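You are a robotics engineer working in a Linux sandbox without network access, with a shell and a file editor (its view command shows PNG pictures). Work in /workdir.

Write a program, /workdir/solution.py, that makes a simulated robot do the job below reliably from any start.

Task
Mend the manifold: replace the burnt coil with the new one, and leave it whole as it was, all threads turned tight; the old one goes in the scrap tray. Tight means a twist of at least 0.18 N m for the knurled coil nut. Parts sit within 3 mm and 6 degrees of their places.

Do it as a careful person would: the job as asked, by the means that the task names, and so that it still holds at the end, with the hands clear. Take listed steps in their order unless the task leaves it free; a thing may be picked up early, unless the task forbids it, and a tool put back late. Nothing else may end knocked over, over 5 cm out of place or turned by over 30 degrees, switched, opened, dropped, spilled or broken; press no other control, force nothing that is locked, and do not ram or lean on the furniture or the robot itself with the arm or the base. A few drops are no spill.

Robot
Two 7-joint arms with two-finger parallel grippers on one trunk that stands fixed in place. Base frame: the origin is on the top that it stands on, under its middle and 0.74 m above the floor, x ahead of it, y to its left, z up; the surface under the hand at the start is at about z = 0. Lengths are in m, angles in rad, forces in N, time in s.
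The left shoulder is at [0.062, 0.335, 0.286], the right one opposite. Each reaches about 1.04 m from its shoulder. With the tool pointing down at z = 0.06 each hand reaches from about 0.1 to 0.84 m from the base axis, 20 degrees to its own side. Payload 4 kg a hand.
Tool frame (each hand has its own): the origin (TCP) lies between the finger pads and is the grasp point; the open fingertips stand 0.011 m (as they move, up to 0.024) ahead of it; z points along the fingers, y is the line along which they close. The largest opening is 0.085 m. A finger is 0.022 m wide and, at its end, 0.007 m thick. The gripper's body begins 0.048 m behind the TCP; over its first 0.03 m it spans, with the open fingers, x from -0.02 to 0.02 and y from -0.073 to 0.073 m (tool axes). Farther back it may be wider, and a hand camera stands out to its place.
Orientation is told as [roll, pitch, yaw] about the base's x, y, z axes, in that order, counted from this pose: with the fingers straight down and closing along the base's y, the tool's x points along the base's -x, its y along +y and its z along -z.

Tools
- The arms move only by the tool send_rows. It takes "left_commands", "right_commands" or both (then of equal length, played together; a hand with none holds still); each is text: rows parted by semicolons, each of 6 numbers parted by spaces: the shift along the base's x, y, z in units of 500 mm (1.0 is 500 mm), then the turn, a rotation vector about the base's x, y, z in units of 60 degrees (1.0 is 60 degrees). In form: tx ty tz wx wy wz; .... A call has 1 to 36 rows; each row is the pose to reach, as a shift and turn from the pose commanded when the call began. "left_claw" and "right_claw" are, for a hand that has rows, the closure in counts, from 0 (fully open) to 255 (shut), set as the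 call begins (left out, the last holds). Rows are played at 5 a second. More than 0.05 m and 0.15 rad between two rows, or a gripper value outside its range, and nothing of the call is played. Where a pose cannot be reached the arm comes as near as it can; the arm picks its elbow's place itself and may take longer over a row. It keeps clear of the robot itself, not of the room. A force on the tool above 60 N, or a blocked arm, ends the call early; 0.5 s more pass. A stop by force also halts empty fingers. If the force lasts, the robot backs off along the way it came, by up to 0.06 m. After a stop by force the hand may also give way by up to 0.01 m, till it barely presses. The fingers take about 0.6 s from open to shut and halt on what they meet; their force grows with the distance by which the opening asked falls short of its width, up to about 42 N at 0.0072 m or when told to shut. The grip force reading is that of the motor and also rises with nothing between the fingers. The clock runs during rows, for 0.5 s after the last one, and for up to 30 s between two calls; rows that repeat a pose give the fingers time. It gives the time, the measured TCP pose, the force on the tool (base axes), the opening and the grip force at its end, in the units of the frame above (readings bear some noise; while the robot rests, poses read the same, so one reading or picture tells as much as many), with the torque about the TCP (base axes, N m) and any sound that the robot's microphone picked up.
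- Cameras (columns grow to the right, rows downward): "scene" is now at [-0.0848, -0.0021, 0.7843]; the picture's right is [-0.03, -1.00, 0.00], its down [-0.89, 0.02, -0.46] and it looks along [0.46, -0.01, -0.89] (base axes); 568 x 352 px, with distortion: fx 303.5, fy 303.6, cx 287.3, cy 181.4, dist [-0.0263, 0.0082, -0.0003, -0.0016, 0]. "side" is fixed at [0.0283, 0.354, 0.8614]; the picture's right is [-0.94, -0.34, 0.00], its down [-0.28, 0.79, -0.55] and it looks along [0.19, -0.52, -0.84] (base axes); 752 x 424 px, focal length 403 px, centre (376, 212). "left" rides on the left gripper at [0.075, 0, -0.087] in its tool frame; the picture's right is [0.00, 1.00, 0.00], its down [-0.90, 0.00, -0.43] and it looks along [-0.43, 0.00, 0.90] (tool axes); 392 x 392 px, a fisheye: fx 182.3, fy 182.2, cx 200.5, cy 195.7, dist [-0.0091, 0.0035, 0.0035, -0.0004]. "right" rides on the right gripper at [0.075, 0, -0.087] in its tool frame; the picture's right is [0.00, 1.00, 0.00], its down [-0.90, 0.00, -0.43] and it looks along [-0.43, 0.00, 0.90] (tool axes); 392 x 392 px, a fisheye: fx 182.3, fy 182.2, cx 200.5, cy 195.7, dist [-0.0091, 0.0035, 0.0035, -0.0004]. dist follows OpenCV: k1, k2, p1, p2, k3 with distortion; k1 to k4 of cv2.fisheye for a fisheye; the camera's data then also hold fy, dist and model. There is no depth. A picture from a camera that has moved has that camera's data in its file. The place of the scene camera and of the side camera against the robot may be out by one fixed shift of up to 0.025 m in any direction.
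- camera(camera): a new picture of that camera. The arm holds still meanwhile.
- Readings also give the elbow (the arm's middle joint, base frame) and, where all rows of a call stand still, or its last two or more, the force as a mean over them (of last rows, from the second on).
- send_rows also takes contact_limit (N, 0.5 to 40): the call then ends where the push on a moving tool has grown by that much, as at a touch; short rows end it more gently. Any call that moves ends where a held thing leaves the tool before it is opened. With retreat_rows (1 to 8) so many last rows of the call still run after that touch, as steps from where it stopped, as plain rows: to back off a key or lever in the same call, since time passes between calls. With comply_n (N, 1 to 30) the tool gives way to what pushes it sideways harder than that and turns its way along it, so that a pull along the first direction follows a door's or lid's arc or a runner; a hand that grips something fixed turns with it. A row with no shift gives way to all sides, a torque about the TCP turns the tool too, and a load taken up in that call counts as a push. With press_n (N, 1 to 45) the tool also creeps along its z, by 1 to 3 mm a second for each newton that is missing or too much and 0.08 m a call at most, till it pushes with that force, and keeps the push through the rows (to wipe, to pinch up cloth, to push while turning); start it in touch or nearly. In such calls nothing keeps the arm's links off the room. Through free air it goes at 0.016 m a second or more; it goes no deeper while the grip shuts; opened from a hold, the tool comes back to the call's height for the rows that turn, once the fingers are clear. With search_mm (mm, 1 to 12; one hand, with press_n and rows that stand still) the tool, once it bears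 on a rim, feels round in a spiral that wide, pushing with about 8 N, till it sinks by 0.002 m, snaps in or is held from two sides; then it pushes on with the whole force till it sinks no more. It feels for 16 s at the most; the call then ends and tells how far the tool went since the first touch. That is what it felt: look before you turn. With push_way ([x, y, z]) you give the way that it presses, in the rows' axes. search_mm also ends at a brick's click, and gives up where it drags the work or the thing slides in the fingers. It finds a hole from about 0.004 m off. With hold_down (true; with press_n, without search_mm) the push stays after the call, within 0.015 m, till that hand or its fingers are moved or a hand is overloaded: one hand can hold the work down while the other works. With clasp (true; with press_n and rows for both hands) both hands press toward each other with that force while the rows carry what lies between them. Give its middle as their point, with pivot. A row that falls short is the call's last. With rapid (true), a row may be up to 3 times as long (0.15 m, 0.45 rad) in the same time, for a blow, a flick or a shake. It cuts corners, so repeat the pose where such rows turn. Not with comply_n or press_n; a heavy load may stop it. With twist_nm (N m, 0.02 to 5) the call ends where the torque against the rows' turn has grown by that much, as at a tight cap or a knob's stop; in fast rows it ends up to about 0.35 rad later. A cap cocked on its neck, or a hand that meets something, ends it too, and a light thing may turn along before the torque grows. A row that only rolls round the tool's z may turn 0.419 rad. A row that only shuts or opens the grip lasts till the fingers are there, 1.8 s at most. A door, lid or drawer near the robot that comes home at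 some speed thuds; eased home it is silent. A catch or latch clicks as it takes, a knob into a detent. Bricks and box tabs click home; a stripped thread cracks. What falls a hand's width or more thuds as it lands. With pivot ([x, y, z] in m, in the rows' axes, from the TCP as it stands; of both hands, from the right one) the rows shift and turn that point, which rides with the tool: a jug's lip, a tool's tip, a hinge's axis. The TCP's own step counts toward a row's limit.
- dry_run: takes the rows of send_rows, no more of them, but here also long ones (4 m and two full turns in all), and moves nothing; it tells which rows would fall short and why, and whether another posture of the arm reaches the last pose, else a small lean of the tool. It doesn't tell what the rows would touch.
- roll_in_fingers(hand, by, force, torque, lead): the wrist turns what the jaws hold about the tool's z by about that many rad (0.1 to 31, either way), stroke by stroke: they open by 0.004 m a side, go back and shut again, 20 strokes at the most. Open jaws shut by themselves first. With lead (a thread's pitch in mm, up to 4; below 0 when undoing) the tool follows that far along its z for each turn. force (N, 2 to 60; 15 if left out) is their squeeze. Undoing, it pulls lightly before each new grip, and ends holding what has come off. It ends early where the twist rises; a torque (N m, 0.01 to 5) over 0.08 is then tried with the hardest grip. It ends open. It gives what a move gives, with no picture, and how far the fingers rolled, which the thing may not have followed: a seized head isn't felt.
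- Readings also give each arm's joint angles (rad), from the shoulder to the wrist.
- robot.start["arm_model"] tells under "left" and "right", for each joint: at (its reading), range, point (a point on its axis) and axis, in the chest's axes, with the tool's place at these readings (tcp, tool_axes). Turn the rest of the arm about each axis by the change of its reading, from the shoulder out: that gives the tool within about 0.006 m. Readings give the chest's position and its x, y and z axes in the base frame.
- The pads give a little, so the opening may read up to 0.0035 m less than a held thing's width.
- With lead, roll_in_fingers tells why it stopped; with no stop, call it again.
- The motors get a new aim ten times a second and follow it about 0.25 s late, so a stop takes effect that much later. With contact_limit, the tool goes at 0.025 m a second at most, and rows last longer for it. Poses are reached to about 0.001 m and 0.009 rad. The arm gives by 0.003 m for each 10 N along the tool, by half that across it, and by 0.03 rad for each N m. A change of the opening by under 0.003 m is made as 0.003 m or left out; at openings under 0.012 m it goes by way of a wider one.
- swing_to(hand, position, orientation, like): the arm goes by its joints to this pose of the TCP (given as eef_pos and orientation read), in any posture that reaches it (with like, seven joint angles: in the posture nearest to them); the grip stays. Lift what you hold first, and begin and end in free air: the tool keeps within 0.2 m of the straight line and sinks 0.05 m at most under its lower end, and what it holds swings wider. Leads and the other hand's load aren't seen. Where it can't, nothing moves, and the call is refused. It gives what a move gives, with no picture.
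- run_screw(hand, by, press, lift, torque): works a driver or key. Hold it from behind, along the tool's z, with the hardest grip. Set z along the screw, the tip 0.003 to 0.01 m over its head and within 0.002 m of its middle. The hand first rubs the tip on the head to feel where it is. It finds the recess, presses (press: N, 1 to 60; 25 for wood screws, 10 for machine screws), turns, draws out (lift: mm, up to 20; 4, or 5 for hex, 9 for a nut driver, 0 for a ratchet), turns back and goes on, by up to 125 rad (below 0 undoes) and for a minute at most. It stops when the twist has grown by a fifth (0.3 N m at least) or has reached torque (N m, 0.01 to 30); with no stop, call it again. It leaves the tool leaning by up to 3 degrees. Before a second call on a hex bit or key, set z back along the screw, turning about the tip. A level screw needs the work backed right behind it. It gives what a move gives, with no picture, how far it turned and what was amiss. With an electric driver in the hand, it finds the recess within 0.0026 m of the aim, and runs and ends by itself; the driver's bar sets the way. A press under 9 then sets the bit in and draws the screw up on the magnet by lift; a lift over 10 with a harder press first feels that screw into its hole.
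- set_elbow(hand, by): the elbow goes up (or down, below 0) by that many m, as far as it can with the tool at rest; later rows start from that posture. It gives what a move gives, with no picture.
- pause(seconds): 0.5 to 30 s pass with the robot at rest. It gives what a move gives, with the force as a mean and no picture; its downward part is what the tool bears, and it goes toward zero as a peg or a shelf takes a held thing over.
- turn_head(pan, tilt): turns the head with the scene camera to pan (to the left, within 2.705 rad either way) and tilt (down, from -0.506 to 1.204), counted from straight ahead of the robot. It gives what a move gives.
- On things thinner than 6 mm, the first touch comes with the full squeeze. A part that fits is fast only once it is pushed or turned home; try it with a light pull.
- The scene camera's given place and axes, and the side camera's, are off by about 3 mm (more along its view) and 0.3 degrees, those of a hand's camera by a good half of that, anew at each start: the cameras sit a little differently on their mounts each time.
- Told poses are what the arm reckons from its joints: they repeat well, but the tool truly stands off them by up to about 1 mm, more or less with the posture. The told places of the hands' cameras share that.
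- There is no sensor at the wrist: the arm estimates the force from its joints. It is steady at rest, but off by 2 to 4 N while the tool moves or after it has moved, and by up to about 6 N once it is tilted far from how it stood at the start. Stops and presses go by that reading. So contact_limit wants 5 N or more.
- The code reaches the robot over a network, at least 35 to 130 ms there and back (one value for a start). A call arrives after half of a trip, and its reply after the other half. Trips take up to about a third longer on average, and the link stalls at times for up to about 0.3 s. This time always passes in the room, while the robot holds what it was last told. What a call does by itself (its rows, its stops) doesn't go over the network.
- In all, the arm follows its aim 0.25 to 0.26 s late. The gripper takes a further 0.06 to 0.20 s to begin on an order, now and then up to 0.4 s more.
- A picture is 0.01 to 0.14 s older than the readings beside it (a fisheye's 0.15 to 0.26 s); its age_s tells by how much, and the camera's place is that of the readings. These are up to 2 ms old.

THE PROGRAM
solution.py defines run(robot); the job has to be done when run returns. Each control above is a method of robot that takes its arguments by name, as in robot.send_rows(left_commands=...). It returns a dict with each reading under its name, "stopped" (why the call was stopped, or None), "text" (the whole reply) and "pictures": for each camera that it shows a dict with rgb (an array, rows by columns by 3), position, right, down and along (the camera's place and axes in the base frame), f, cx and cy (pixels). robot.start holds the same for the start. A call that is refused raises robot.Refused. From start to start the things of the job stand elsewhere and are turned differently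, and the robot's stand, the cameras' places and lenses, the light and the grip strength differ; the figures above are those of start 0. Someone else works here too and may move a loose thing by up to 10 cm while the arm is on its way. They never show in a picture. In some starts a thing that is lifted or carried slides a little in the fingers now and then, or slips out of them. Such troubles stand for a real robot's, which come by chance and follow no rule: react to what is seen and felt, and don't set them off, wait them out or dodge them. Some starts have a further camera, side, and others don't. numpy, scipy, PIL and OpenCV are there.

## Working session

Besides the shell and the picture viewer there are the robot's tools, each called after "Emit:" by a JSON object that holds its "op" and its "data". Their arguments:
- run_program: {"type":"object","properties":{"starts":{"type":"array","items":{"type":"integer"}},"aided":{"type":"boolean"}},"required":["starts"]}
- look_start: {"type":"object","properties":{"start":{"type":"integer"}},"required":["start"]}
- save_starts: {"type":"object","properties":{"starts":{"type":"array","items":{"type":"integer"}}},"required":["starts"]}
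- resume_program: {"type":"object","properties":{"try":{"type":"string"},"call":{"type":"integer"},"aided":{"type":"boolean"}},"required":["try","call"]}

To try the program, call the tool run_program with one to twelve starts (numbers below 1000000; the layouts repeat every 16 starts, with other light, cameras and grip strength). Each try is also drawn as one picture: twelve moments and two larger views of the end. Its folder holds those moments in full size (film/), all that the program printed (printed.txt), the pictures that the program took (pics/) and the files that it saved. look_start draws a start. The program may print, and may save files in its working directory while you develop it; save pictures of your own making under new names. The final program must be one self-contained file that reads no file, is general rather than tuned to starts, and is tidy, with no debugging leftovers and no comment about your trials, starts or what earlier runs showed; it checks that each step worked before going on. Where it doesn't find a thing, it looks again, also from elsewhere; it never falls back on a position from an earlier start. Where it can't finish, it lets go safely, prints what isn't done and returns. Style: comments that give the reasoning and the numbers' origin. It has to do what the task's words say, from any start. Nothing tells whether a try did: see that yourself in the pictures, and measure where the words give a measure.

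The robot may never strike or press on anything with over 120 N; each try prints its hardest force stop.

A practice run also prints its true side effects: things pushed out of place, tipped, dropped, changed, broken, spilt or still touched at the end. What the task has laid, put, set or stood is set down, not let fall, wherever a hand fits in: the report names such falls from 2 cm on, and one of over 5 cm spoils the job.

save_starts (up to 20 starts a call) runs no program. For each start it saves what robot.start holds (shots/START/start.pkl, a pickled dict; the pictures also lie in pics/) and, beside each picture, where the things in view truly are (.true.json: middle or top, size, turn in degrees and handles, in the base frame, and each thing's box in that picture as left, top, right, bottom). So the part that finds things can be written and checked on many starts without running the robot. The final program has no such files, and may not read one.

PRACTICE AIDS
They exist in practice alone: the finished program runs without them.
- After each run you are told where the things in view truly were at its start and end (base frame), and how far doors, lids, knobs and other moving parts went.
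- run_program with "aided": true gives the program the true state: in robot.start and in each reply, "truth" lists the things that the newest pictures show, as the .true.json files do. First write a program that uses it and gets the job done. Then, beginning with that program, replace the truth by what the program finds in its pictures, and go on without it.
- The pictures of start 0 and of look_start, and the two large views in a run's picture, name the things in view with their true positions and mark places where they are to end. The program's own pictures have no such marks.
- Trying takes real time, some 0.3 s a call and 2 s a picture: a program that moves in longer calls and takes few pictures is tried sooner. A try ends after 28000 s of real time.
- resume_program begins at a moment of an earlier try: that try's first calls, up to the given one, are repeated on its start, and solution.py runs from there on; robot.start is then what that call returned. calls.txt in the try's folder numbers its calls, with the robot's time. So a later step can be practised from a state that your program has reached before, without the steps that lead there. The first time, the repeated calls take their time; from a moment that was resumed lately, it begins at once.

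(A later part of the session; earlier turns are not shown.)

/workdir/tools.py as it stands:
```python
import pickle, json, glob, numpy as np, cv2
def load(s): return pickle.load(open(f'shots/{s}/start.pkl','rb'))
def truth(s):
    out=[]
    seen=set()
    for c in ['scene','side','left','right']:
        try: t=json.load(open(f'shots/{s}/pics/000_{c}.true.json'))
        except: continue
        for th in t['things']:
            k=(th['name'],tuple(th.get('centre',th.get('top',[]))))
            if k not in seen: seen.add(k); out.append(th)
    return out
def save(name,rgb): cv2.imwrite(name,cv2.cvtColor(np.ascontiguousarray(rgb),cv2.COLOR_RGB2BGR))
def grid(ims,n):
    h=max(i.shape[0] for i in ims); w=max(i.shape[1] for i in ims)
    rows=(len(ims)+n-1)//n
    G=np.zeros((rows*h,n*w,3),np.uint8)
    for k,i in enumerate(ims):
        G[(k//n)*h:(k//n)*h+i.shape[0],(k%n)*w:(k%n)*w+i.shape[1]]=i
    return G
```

View /workdir/v/scenes0.png

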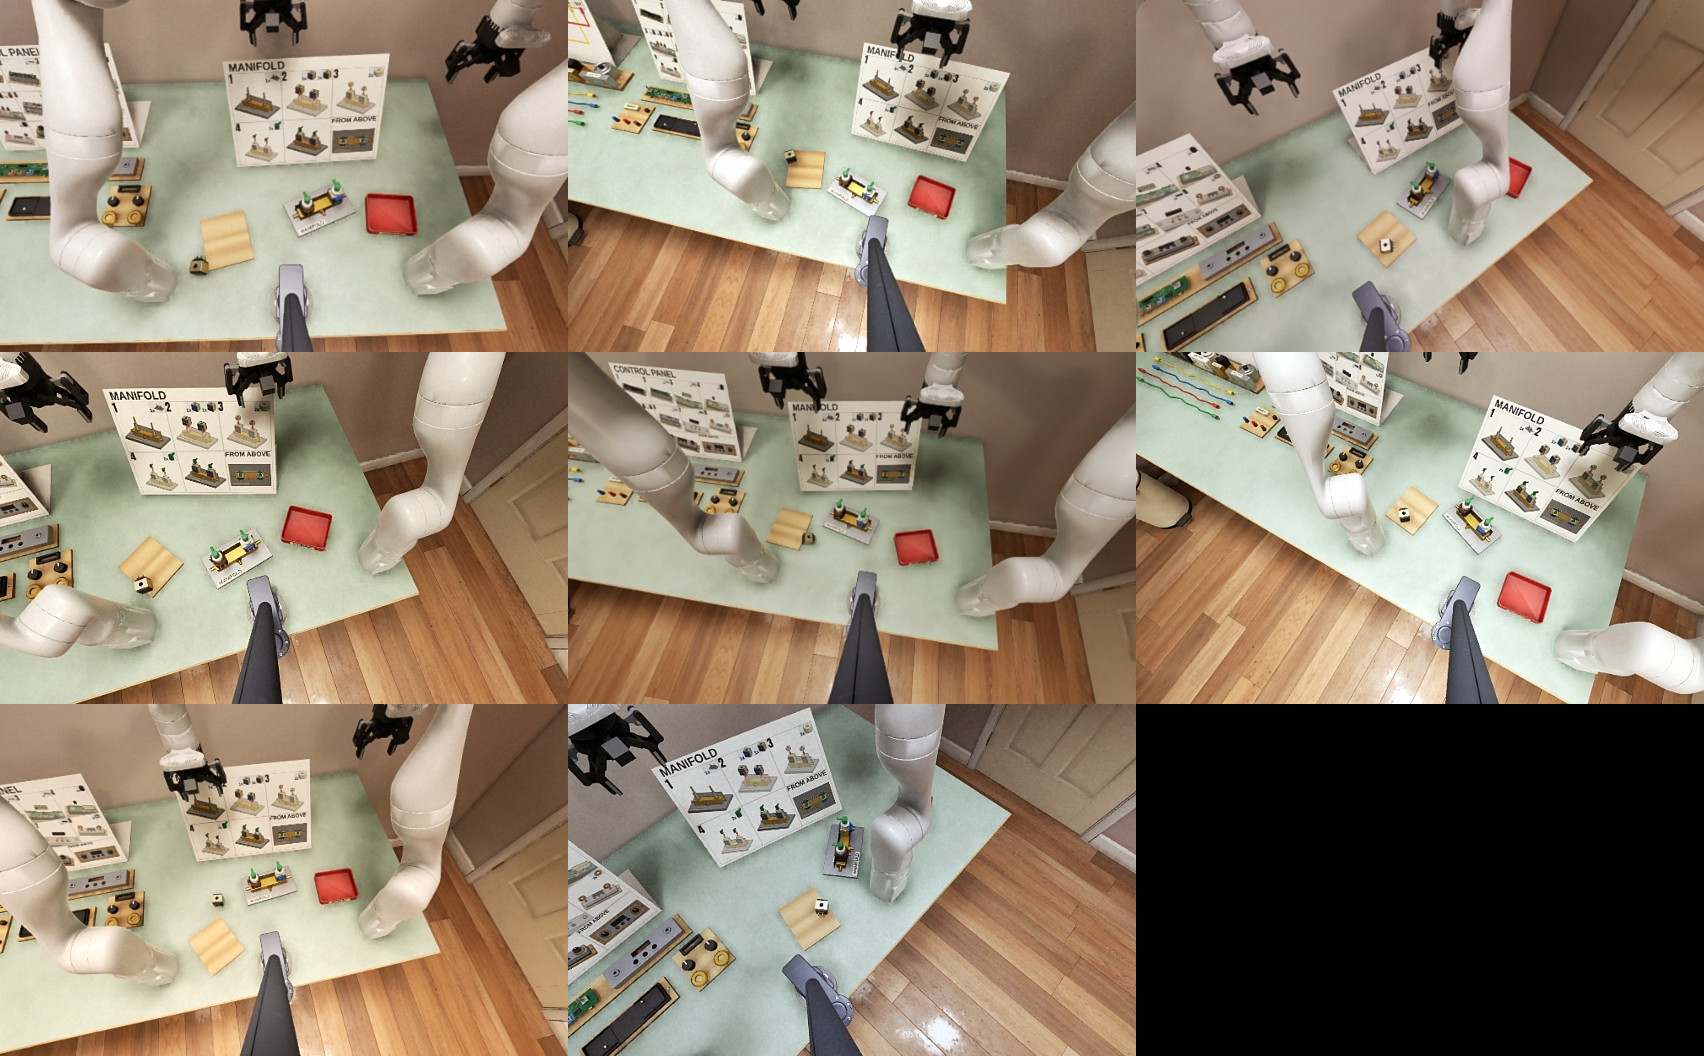

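View /workdir/v/scenes1.png

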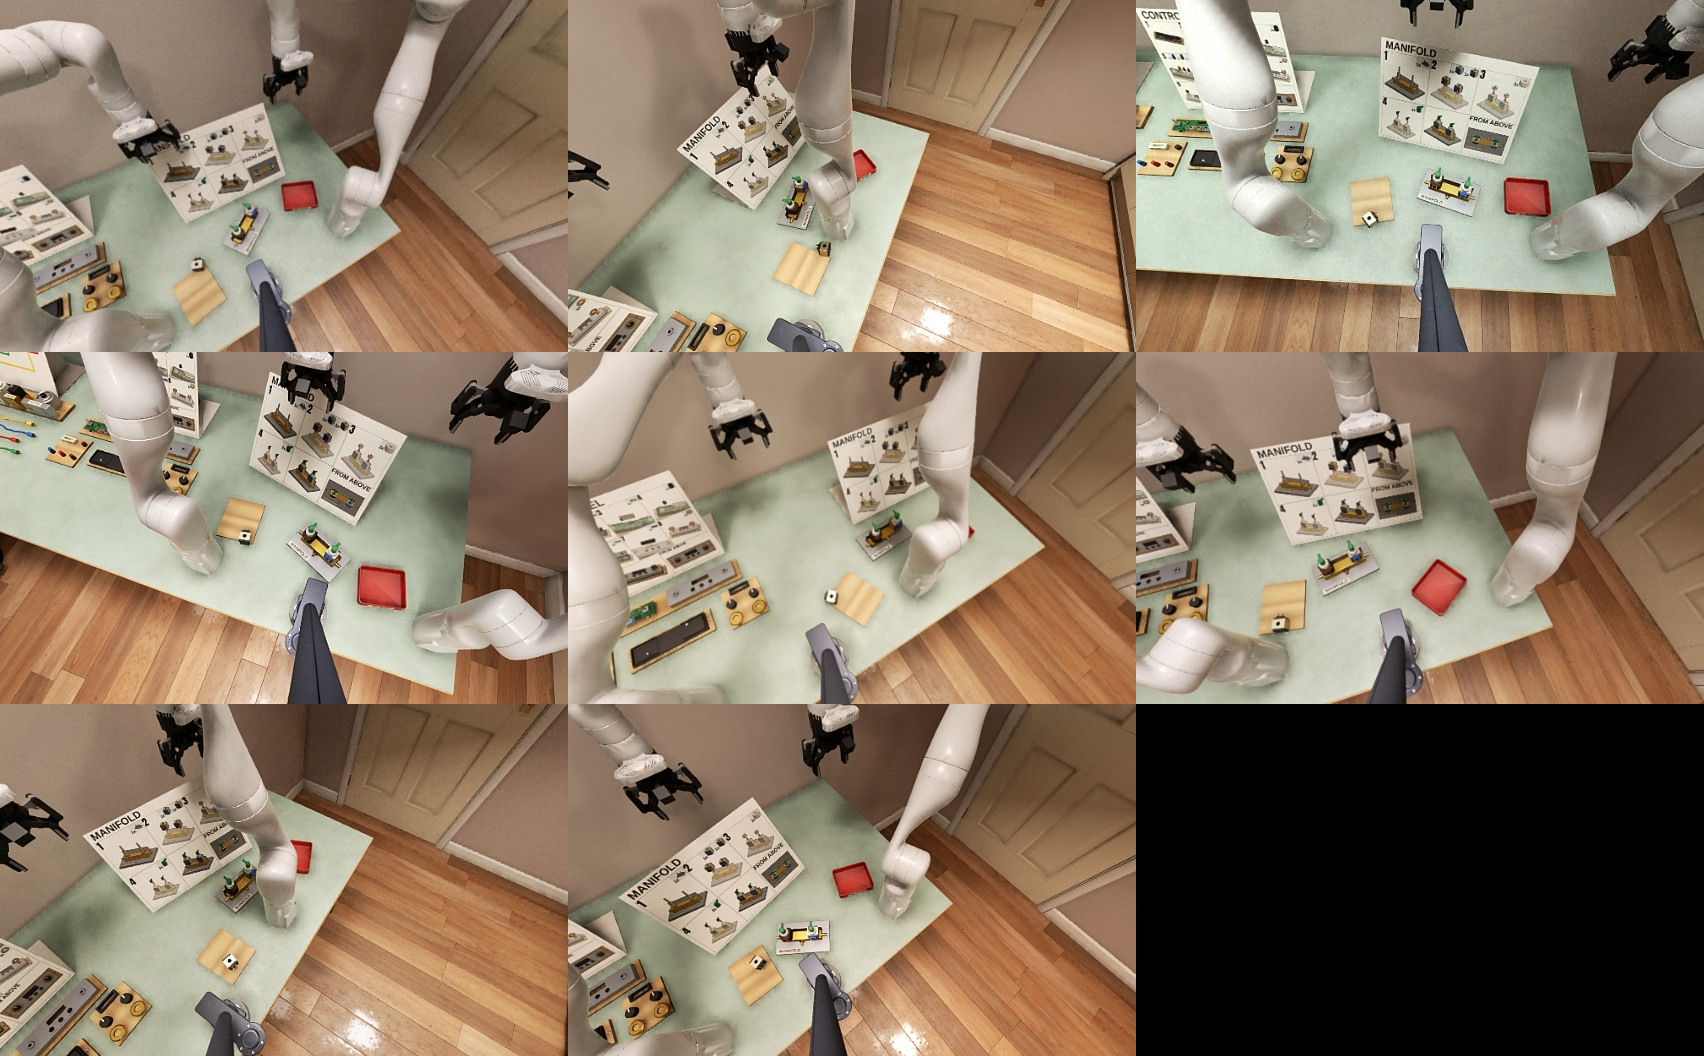

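```bash
cd /workdir; mkdir -p dev; cat > dev/lib0.py <<'EOF'
import numpy as np, cv2, pickle
from scipy.spatial.transform import Rotation as Rot
R0=np.diag([-1.,1.,-1.])
def rpy2R(o): return Rot.from_euler('xyz',o).as_matrix()@R0
def R2rpy(R): return Rot.from_matrix(R@R0).as_euler('xyz')
def Rz(a): return Rot.from_rotvec([0,0,a]).as_matrix()
def down(yaw,pitch=0,roll=0): return Rz(yaw)@Rot.from_euler('xy',[roll,pitch]).as_matrix()@R0
class Bot:
    def __init__(s,robot):
        s.r=robot; s.last=robot.start; s.shots=[]
    def upd(s,d):
        s.last={**s.last,**d}; return d
    def pose(s,h): return np.array(s.last[h+'_eef_pos']), rpy2R(s.last[h+'_orientation'])
    def rows(s,dp,w,step=0.03,rstep=0.12,hold=0):
        n=max(1,int(np.ceil(max(np.linalg.norm(dp)/step,np.linalg.norm(w)/rstep))))
        return [np.r_[dp*k/n/0.5,w*k/n/np.radians(60)] for k in list(range(1,n+1))+[n]*hold]
    def send(s,h,rows,claw=None,**kw):
        a={h+'_commands':'; '.join(' '.join('%.6f'%v for v in r) for r in rows)}
        if claw is not None: a[h+'_claw']=int(claw)
        d=s.upd(s.r.send_rows(**a,**kw))
        return d
    def move(s,h,p=None,R=None,claw=None,step=0.03,rstep=0.12,hold=0,**kw):
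        p0,Ra=s.pose(h)
        dp=np.zeros(3) if p is None else np.array(p)-p0
        w=np.zeros(3) if R is None else Rot.from_matrix(R@Ra.T).as_rotvec()
        rows=s.rows(dp,w,step,rstep,hold)
        if len(rows)>36:
            d=s.send(h,rows[:30],claw,**kw)
            if d['stopped']: return d
            return s.move(h,p,R,claw,step,rstep,hold,**kw)
        d=s.send(h,rows,claw,**kw)
        return d
    def shift(s,h,dp,w=(0,0,0),claw=None,step=0.03,rstep=0.12,hold=0,**kw):
        return s.send(h,s.rows(np.array(dp,float),np.array(w,float),step,rstep,hold),claw,**kw)
    def rep(s,h,tag=''):
        L=s.last
        print(tag,'t',L['clock'],'p',L[h+'_eef_pos'],'o',L[h+'_orientation'],'F',L[h+'_contact_force'],'T',L[h+'_torque'],'w',L[h+'_grip_width'],'ff',L[h+'_finger_force'],'stop',L['stopped'])
    def cam(s,c,tag=''):
        d=s.upd(s.r.camera(camera=c)); p=d['pictures'][c]
        s.shots.append(dict(tag=tag,cam=c,pic=p,truth=d.get('truth'),read={k:v for k,v in d.items() if k not in('pictures','truth')}))
        return p
    def dump(s,name='shots.pkl'):
        pickle.dump(s.shots,open(name,'wb'))
def look_pose(target,yaw,elev,dist):
    """tool pose whose camera looks at target from azimuth yaw (direction of view), elevation elev"""
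    R=down(yaw,pitch=-(np.radians(90-25.6)-elev))
    along=R@np.array([-0.4312,0,0.9022])
    c=np.array(target)-along*dist
    return c-R@np.array([0.075,0,-0.087]),R
EOF
cat > dev/p1.py <<'EOF'
def run(robot):
    b=Bot(robot)
    T={}
    for t in robot.start['truth']: T.setdefault(t['name'],[]).append(t)
    print(robot.start['truth'])
    m=T['manifold base'][0]; c=np.array(m['centre']); yaw=np.radians(m['yaw'])+np.pi/2
    h='left'
    d=b.move(h,[0.35,0.0,0.36]); print(d['text']); print(d.keys(), d['pictures'].keys())
    lf=np.array(T['manifold leaflet'][0]['centre'])
    for dy in (0.13,0.0,-0.13):
        for dz in (0.06,-0.05):
            p,R=look_pose([lf[0]-0.01+dz*0.4,lf[1]+dy,0.13+dz],0,np.radians(50),0.2)
            p[2]=max(p[2],0.17)
            b.move(h,p,R); b.rep(h); b.cam(h,'leaf')
    bc=np.array(T['burnt coil'][0]['centre'])
    b.move(h,[0.25,0,0.25],down(0))
    for dyaw,el,dist in ((0,64,0.2),(0,45,0.17),(0,30,0.17),(-0.7,45,0.17),(-1.57,40,0.17),(-1.57,80,0.18)):
        p,R=look_pose(bc+[0,0,0.02],yaw+dyaw,np.radians(el),dist)
        print(p)
        p[2]=max(p[2],0.14)
        b.move(h,p,R); b.rep(h); b.cam(h,'man')
    b.move(h,[0.25,0,0.25],down(0))
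    b.dump()
EOF
cat dev/lib0.py dev/p1.py > solution.py
```

```text
(no output)
```

Emit:
{"op": "run_program", "data": {"starts": [0], "aided": true}}

```text
start 0: the program ran to its end; ended at 28 s after 27 calls; force stops 0; side effects: none; picture: runs/002_start0/film.png
truly, at the start (base frame, m): manifold base middle [0.248, -0.085, 0.052], turned -67.0 degrees; new coil middle [0.092, 0.227, 0.022], turned 87.0 degrees; blue coil middle [0.262, -0.124, 0.06], turned -67.0 degrees; knurled coil nut middle [0.232, -0.046, 0.084], turned -67.0 degrees; drain elbow middle [0.238, -0.043, 0.103], turned -67.0 degrees; knurled coil nut middle [0.264, -0.124, 0.084], turned -67.0 degrees; drain elbow middle [0.27, -0.121, 0.103], turned -67.0 degrees; burnt coil middle [0.23, -0.047, 0.06], turned -67.0 degrees; scrap top [0.221, -0.277, 0.004], turned -95.0 degrees; manifold leaflet middle [0.493, -0.056, 0.133], turned -88.0 degrees; scrap tray middle [0.221, -0.277, 0.015], turned -95.0 degrees
truly, at the end (base frame, m): manifold base middle [0.248, -0.085, 0.052], turned -67.0 degrees; new coil middle [0.092, 0.227, 0.022], turned 87.0 degrees; blue coil middle [0.262, -0.124, 0.06], turned -67.0 degrees; knurled coil nut middle [0.232, -0.046, 0.084], turned -67.0 degrees; drain elbow middle [0.238, -0.043, 0.103], turned -67.0 degrees; knurled coil nut middle [0.264, -0.124, 0.084], turned -67.0 degrees; drain elbow middle [0.27, -0.121, 0.103], turned -67.0 degrees; burnt coil middle [0.23, -0.047, 0.06], turned -67.0 degrees; scrap top [0.221, -0.277, 0.004], turned -95.0 degrees; manifold leaflet middle [0.493, -0.056, 0.133], turned -88.0 degrees; spare coil board middle [0.167, 0.167, 0.004], turned -76.0 degrees; scrap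 tray middle [0.221, -0.277, 0.015], turned -95.0 degrees
.325, 1.293, -2.539]
right_elbow: [0.203, -0.2659, 0.6771]
left joints allow a turn about the tool's z of: [1.571, -5.585]
chest position: [0.0, -0.0001, 0.2859]
chest axes: [[1.0, 0.0, 0.0], [0.0, 1.0, 0.0], [0.0, 0.0, 1.0]]
head pan, tilt: [-0.028, 1.091]
dict_keys(['stopped', 'text', 'clock', 'left_eef_pos', 'left_orientation', 'left_contact_force', 'left_torque', 'left_grip_width', 'left_finger_force', 'left_joint angles', 'left_elbow', 'right_eef_pos', 'right_orientation', 'right_contact_force', 'right_torque', 'right_grip_width', 'right_finger_force', 'right_joint angles', 'right_elbow', "left joints allow a turn about the tool's z of", 'chest position', 'chest axes', 'head pan, tilt', 'truth', 'pictures']) dict_keys([])
 t 3.8 p [0.473, 0.0739, 0.2781] o [0.002, -0.248, -0.002] F [-0.2, 0.4, 1.3] T [-0.18, -0.12, 0.17] w 0.0851 ff 0.1 stop None
 t 5.2 p [0.4287, 0.0738, 0.1701] o [0.003, -0.251, 0.0] F [1.0, 2.3, 1.3] T [-0.38, 0.06, 0.04] w 0.0851 ff 0.1 stop None
 t 7.2 p [0.4731, -0.0565, 0.2778] o [-0.002, -0.253, 0.0] F [-2.2, 2.1, 0.0] T [-0.39, -0.38, -0.08] w 0.0851 ff 0.1 stop None
 t 8.7 p [0.4289, -0.0557, 0.1698] o [-0.002, -0.255, -0.002] F [-1.0, 1.5, -2.1] T [-0.39, -0.25, 0.13] w 0.0851 ff 0.0 stop None
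 t 10.7 p [0.4725, -0.1859, 0.2776] o [-0.002, -0.246, 0.007] F [-2.4, -0.2, 0.7] T [-0.15, -0.45, 0.06] w 0.0851 ff 0.0 stop None
 t 12.1 p [0.4295, -0.1858, 0.1709] o [0.002, -0.255, -0.002] F [-1.0, 1.3, 1.6] T [-0.4, -0.26, 0.1] w 0.0851 ff 0.0 stop None
[ 0.21905331 -0.0516466   0.17335925]
 t 16.2 p [0.2193, -0.0518, 0.1729] o [0.0, -0.007, 0.407] F [1.0, 2.5, 2.4] T [-0.32, 0.02, 0.15] w 0.0851 ff 0.0 stop None
[ 0.21117829 -0.05498934  0.14316881]
 t 17.5 p [0.2113, -0.0553, 0.1438] o [0.0, -0.335, 0.403] F [-1.2, 0.6, 1.2] T [-0.19, -0.28, -0.02] w 0.0851 ff 0.0 stop None
[ 0.19677003 -0.06110529  0.13572427]
 t 18.8 p [0.1969, -0.0612, 0.1405] o [-0.004, -0.6, 0.4] F [-1.6, 2.2, -0.1] T [-0.34, -0.3, -0.3] w 0.0851 ff 0.0 stop None
[ 0.21045749 -0.04098531  0.14316881]
 t 20.9 p [0.2108, -0.041, 0.1427] o [0.009, -0.344, -0.307] F [-2.0, 1.5, -0.4] T [-0.32, -0.51, 0.19] w 0.0851 ff 0.0 stop None
[ 0.21987092 -0.02319011  0.14114634]
 t 23.1 p [0.2202, -0.0231, 0.1413] o [-0.004, -0.424, -1.166] F [-0.7, 1.4, 0.1] T [-0.32, -0.21, 0.15] w 0.0851 ff 0.0 stop None
[ 0.23695077 -0.06333881  0.1533221 ]
 t 25.2 p [0.2364, -0.0637, 0.1532] o [0.0, 0.272, -1.166] F [-1.6, 1.3, 0.6] T [-0.28, -0.24, 0.06] w 0.0851 ff 0.2 stop None
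```

```bash
cd /workdir; ls -R runs/002_start0 | head -70; cat runs/002_start0/calls.txt | cut -c1-200; cat > show.py <<'EOF'
import sys,pickle
from tools import *
run=sys.argv[1]; tag=sys.argv[2]; n=int(sys.argv[3]) if len(sys.argv)>3 else 3; sc=float(sys.argv[4]) if len(sys.argv)>4 else 1.5
S=pickle.load(open(f'{run}/shots.pkl','rb'))
ims=[cv2.resize(s['pic']['rgb'][::-1,::-1] if s['cam'] in('left','right') else s['pic']['rgb'],None,fx=sc,fy=sc,interpolation=cv2.INTER_CUBIC) for s in S if s['tag'].startswith(tag)]
save('v/show.png',grid(ims,n))
EOF
python3 show.py runs/002_start0 leaf; cp v/show.png v/leaf.png; python3 show.py runs/002_start0 man
```

```text
runs/002_start0:
calls.txt
film
film.png
pics
printed.txt
shots.pkl
solution.py

runs/002_start0/film:
00_0s.png
01_0s.png
02_5s.png
03_5s.png
04_11s.png
05_11s.png
06_16s.png
07_16s.png
08_23s.png
09_23s.png
10_28s.png
11_28s.png

runs/002_start0/pics:
000_left.json
000_left.png
000_right.json
000_right.png
000_scene.json
000_scene.png
000_side.json
000_side.png
003_left.json
003_left.png
006_left.json
006_left.png
008_left.json
008_left.png
010_left.json
010_left.png
013_left.json
013_left.png
015_left.json
015_left.png
019_left.json
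019_left.png
021_left.json
021_left.png
023_left.json
023_left.png
025_left.json
025_left.png
028_left.json
028_left.png
030_left.json
030_left.png
1 2.0 s send_rows
2 3.8 s send_rows
3 3.8 s camera
4 5.2 s send_rows
5 5.3 s camera
6 7.2 s send_rows
7 7.3 s camera
8 8.7 s send_rows
9 8.7 s camera
10 10.7 s send_rows
11 10.7 s camera
12 12.1 s send_rows
13 12.2 s camera
14 14.8 s send_rows
15 16.2 s send_rows
16 16.2 s camera
17 17.5 s send_rows
18 17.6 s camera
19 18.8 s send_rows
20 18.9 s camera
21 20.9 s send_rows
22 20.9 s camera
23 23.1 s send_rows
24 23.2 s camera
25 25.2 s send_rows
26 25.3 s camera
27 27.9 s send_rows
```

View /workdir/v/leaf.png

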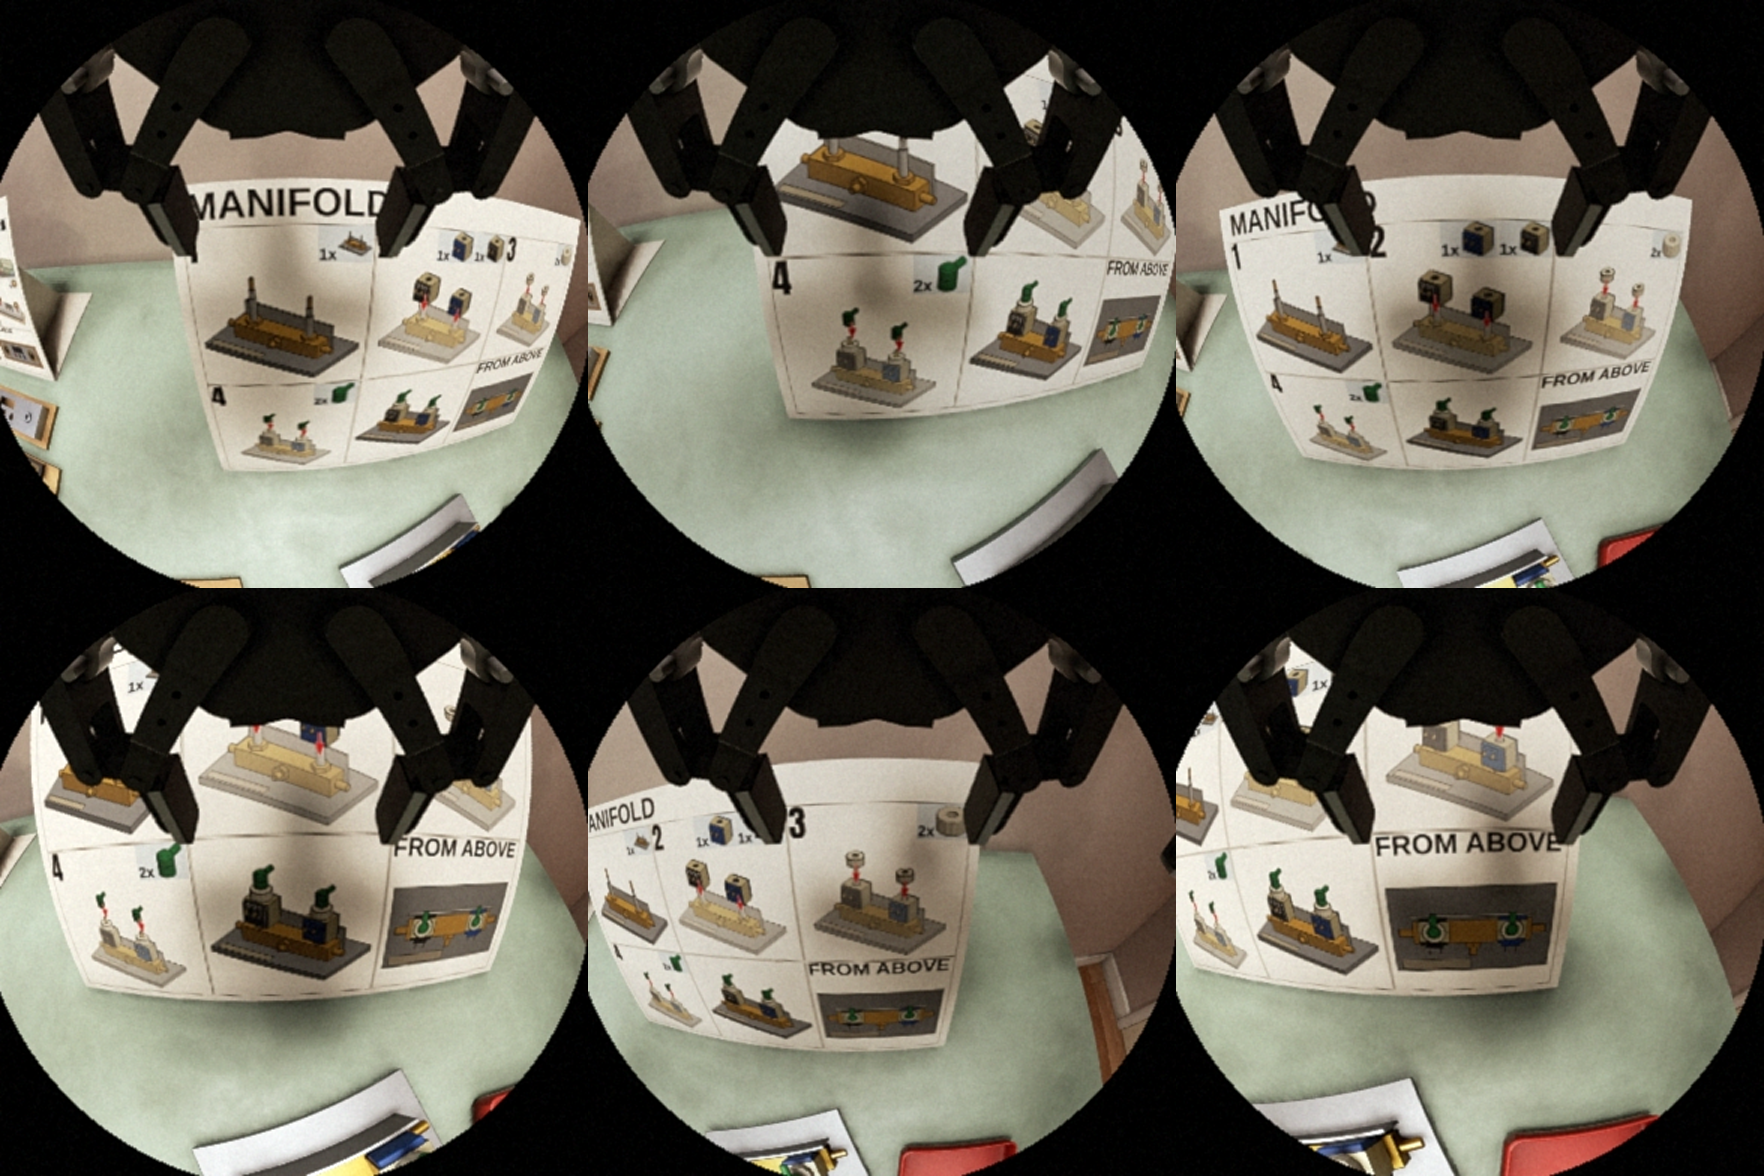

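View /workdir/v/show.png

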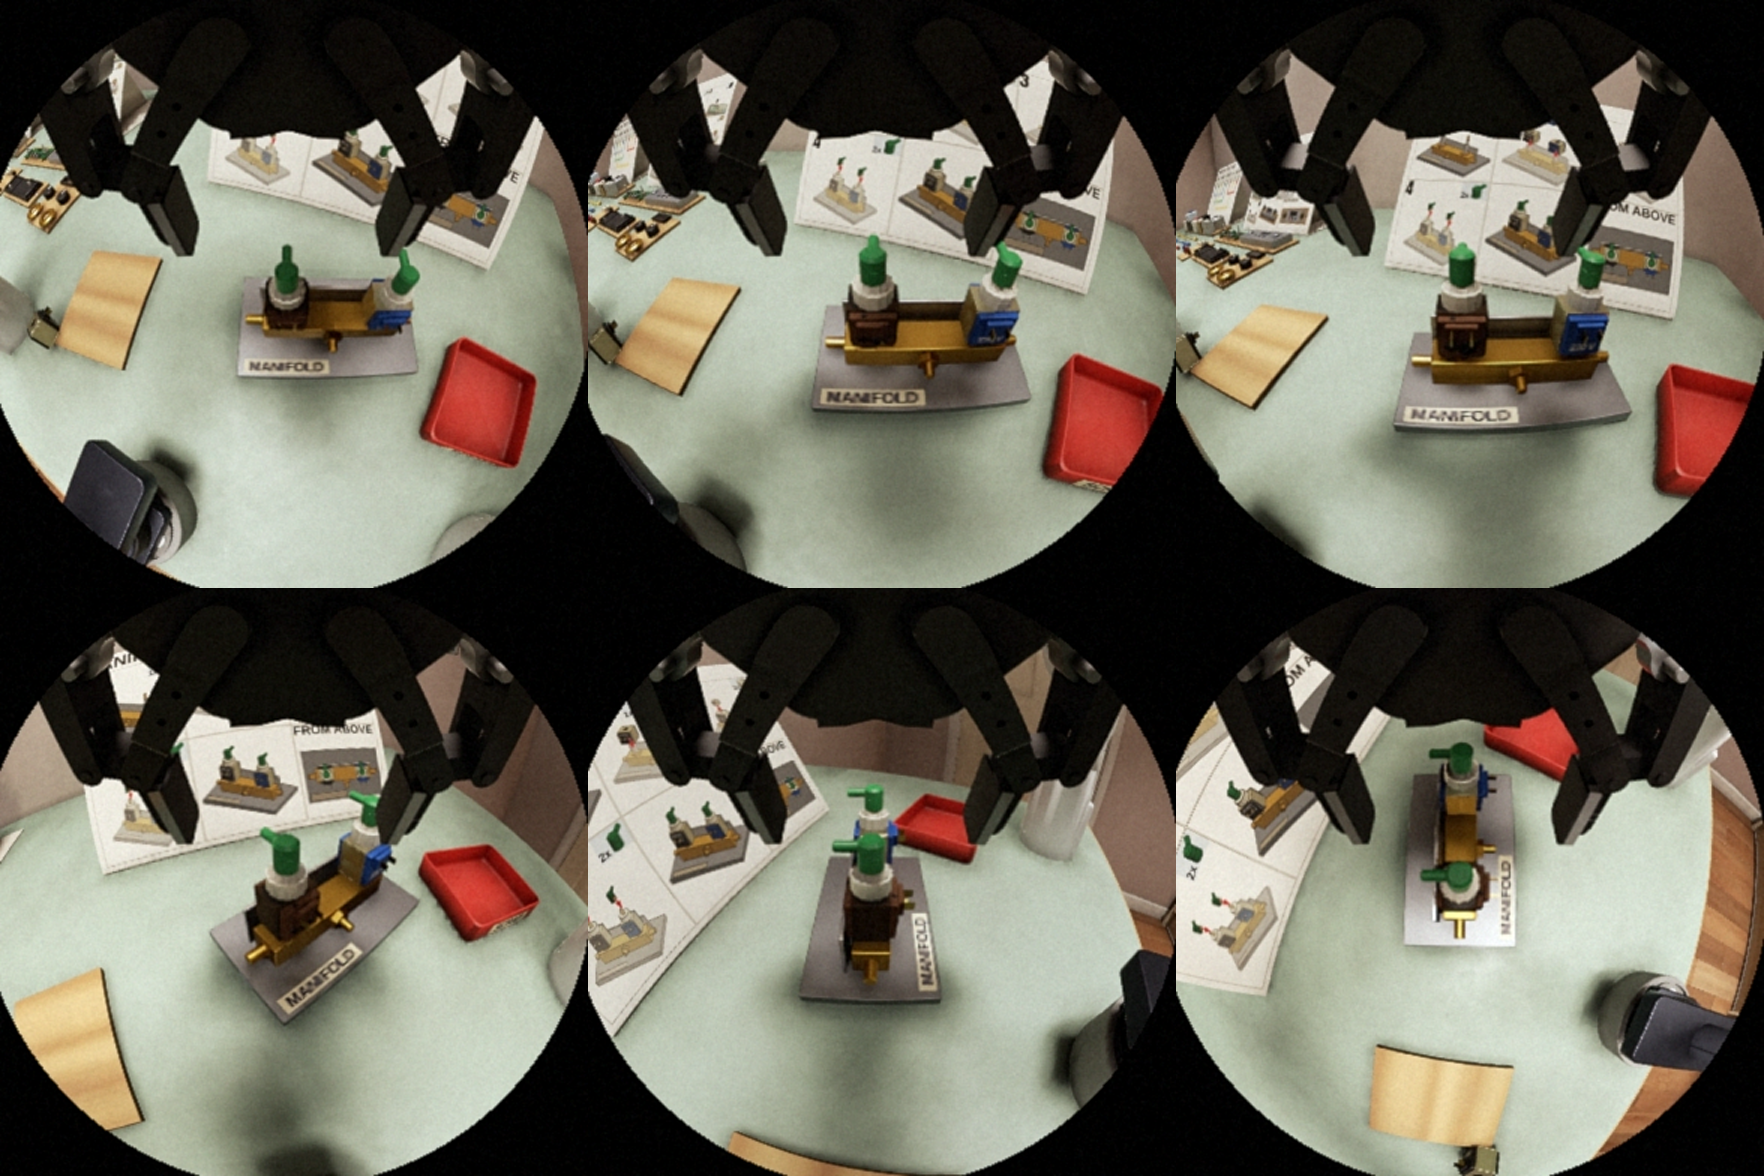

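```bash
cd /workdir; cat > cam.py <<'EOF'
import numpy as np, cv2
def project(pic,P):
    P=np.asarray(P,float); sh=P.shape[:-1]
    q=(P.reshape(-1,3)-np.asarray(pic['position']))@np.array([pic['right'],pic['down'],pic['along']]).T
    x,y,z=q.T; fy=pic.get('fy',pic['f']); d=pic.get('dist')
    if pic.get('model')=='fisheye':
        r=np.hypot(x,y)+1e-12; th=np.arctan2(r,z); t2=th*th
        s=th*(1+t2*(d[0]+t2*(d[1]+t2*(d[2]+t2*d[3]))))/r
        u,v=x*s,y*s
    else:
        z=np.maximum(z,1e-6); u,v=x/z,y/z
        if d is not None:
            r2=u*u+v*v; k=1+r2*(d[0]+r2*(d[1]+r2*d[4]))
            u,v=u*k+2*d[2]*u*v+d[3]*(r2+2*u*u), v*k+d[2]*(r2+2*v*v)+2*d[3]*u*v
    return np.stack([pic['cx']+pic['f']*u,pic['cy']+fy*v],-1).reshape(*sh,2)
def crop(pic,P,half=0.05,size=560,up=(0,0,1),interp=cv2.INTER_CUBIC):
    c=np.asarray(pic['position']); a=np.asarray(P)-c; a=a/np.linalg.norm(a)
    r=np.cross(a,up); r/=np.linalg.norm(r); d=np.cross(a,r)
    g=np.linspace(-half,half,size)
    W=np.asarray(P)+g[None,:,None]*r+g[:,None,None]*d
    uv=project(pic,W).astype(np.float32)
    return cv2.remap(pic['rgb'],uv[...,0],uv[...,1],interp)
def gam(im,g=0.6): return (255*(im/255.)**g).astype(np.uint8)
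EOF
python3 -c "
from tools import *; from cam import *
S=[s for s in pickle.load(open('runs/002_start0/shots.pkl','rb')) if s['tag']=='man']
save('v/show.png',grid([gam(crop(s['pic'],[0.232,-0.046,0.07],0.055),0.7) for s in S],3))
S=[s for s in pickle.load(open('runs/002_start0/shots.pkl','rb')) if s['tag']=='leaf']
def cr(i,x,y,h=55): return cv2.resize(S[i]['pic']['rgb'][::-1,::-1][y-h:y+h,x-h:x+h],(560,560),interpolation=cv2.INTER_CUBIC)
save('v/leaf.png',grid([gam(x,0.7) for x in [cr(0,190,220),cr(2,195,215),cr(4,195,215),cr(1,190,240),cr(3,195,220),cr(5,200,220)]],3))
"
```

```text
(no output)
```

View /workdir/v/show.png

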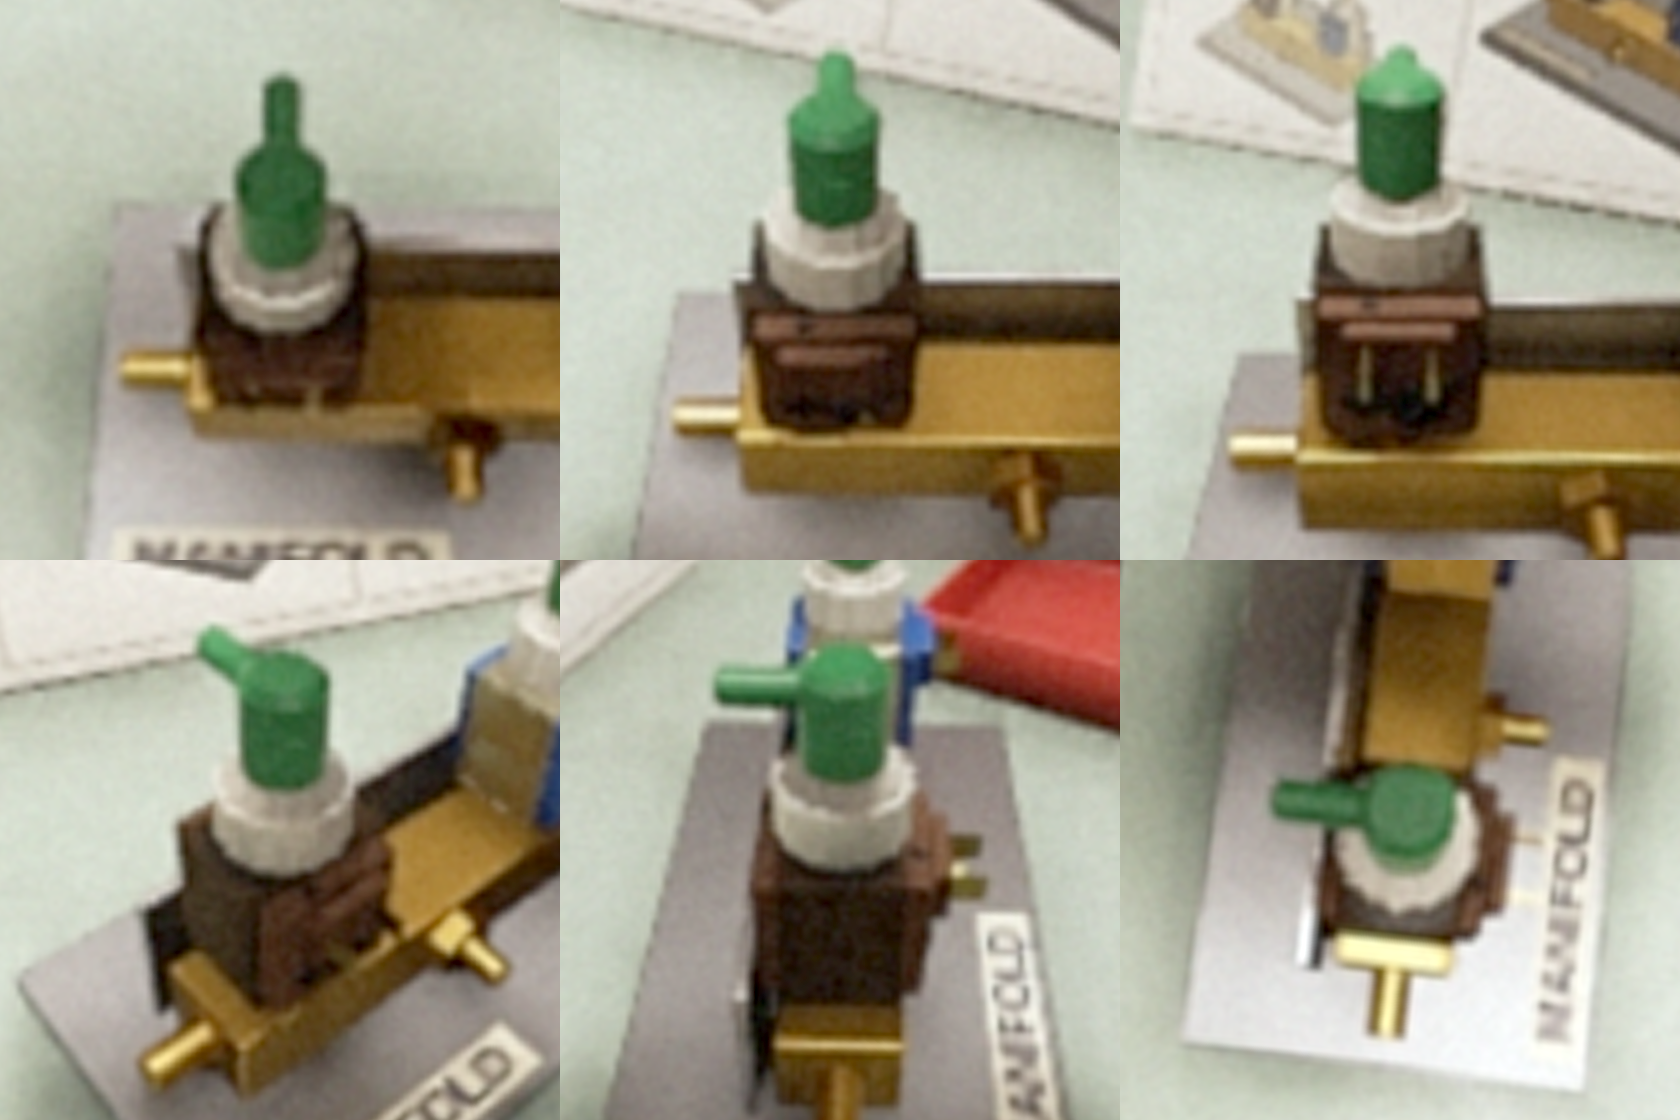

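View /workdir/v/leaf.png

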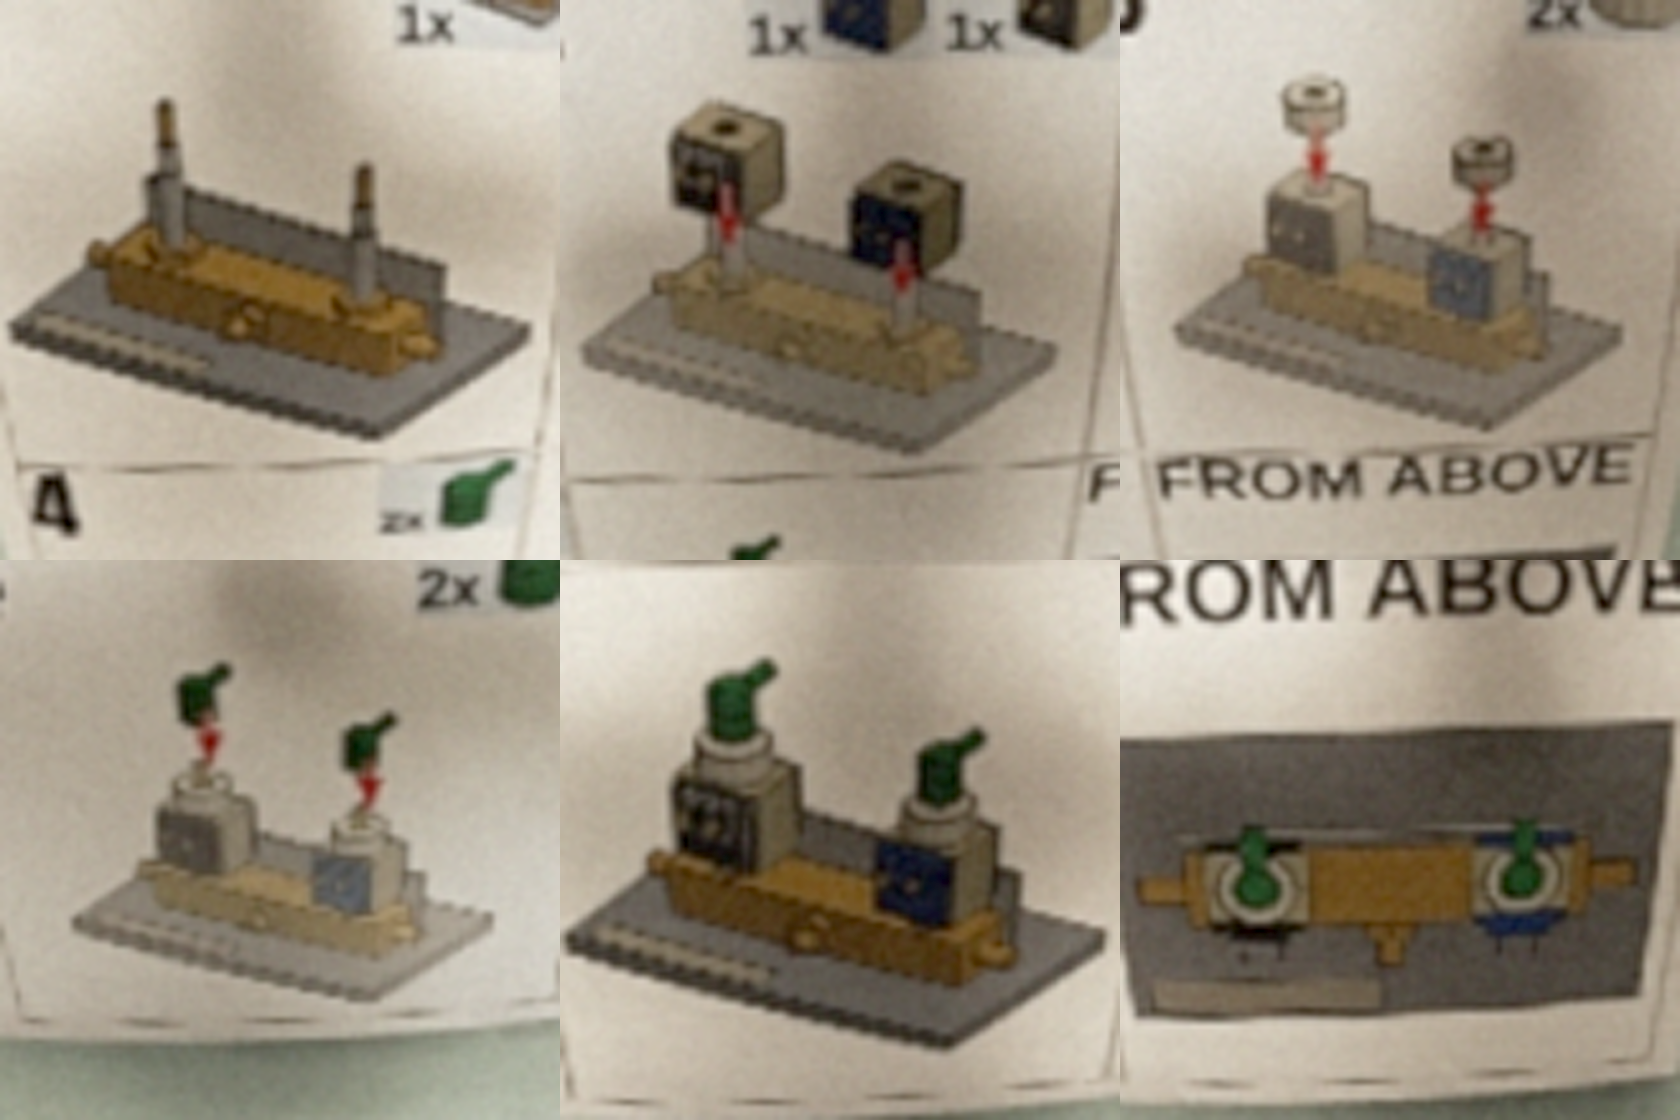

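```bash
cd /workdir; cat >> dev/lib0.py <<'EOF'
def claw_for(w): return int(round(np.clip((0.085-w)/0.085*255,0,255)))
def things(d):
    T={}
    for t in d['truth']: T.setdefault(t['name'],[]).append(t)
    return T
def frame(T):
    m=T['manifold base'][0]; yaw=np.radians(m['yaw'])
    ex=np.array([np.cos(yaw),np.sin(yaw),0]); ey=np.array([-ex[1],ex[0],0])
    bc=np.array(T['burnt coil'][0]['centre'])
    nut=min(T['knurled coil nut'],key=lambda t:np.linalg.norm(np.array(t['centre'])-bc))
    el=min(T['drain elbow'],key=lambda t:np.linalg.norm(np.array(t['centre'])-bc))
    s=np.mean([np.array(m['centre'])-0.042*ex,bc+0.002*ey,np.array(nut['centre']),np.array(el['centre'])-0.007*ey],0); s[2]=0
    return s,yaw+np.pi/2,ex,ey
Z=np.array([0,0,1.])
EOF
cat > dev/p2.py <<'EOF'
def run(robot):
    b=Bot(robot); h='left'
    s,yaw,ex,ey=frame(things(robot.start)); print(s,yaw)
    b.move(h,[0.3,0.0,0.33])
    b.move(h,s+Z*0.17,down(yaw),claw=claw_for(0.04)); b.rep(h,'above')
    for w in (0.06,0.04,0.03,0.02,0.01,0.0,0.04):
        b.shift(h,[0,0,0],claw=claw_for(w),hold=3); b.rep(h,'claw %d'%claw_for(w)); b.cam(h,'claw')
    b.move(h,s+Z*0.14,down(yaw)); b.cam(h,'el')
    b.move(h,s+Z*0.118,down(yaw),step=0.01); b.move(h,s+Z*0.118,down(yaw)); b.rep(h,'at'); b.cam(h,'el')
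    d=b.shift(h,[0,0,0],claw=255,hold=4); b.rep(h,'grip'); print(d['text']); b.cam(h,'el')
    for k in range(14):
        d=b.shift(h,[0,0,0.0015],hold=2); b.rep(h,'pull'); 
        if 'sound' in d['text'] or 'hear' in d['text']: print(d['text'])
        print([ (t['name'],t['centre'],t['yaw'],t['tilt']) for t in d['truth'] if t['name'] in('drain elbow','manifold base')])
    b.cam(h,'el')
    b.shift(h,[0,0,0.03]); b.rep(h,'up'); b.cam(h,'el')
    park=s-ey*0.0-ex*0.12+ey*0.03
    b.move(h,park+Z*0.16); b.cam(h,'el')
    b.move(h,park+Z*0.04); b.rep(h,'low')
    d=b.move(h,park+Z*0.015,step=0.003,contact_limit=6); b.rep(h,'touch'); print(d['text']); b.cam(h,'park')
    b.shift(h,[0,0,0],claw=claw_for(0.04),hold=3); b.rep(h,'open'); b.cam(h,'park')
    b.shift(h,[0,0,0.05]); b.cam(h,'park')
    b.move(h,park+Z*0.16); b.move(h,s+Z*0.16,down(yaw),claw=claw_for(0.05)); b.cam(h,'nut')
    b.move(h,s+Z*0.13,down(yaw)); b.cam(h,'nut')
    b.move(h,s+Z*0.102,down(yaw),step=0.01); b.move(h,s+Z*0.102,down(yaw)); b.rep(h,'at'); b.cam(h,'nut')
    d=b.shift(h,[0,0,0],claw=255,hold=4); b.rep(h,'grip'); b.cam(h,'nut')
    for k in range(8):
        d=b.shift(h,[0,0,0],w=[0,0,0.05],hold=2); b.rep(h,'turn')
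    print(d['text'])
    print([ (t['name'],t['centre'],t['yaw'],t['tilt']) for t in d['truth'] if t['name'] in('knurled coil nut','manifold base')])
    b.dump()
EOF
cat dev/lib0.py dev/p2.py > solution.py
```

```text
(no output)
```

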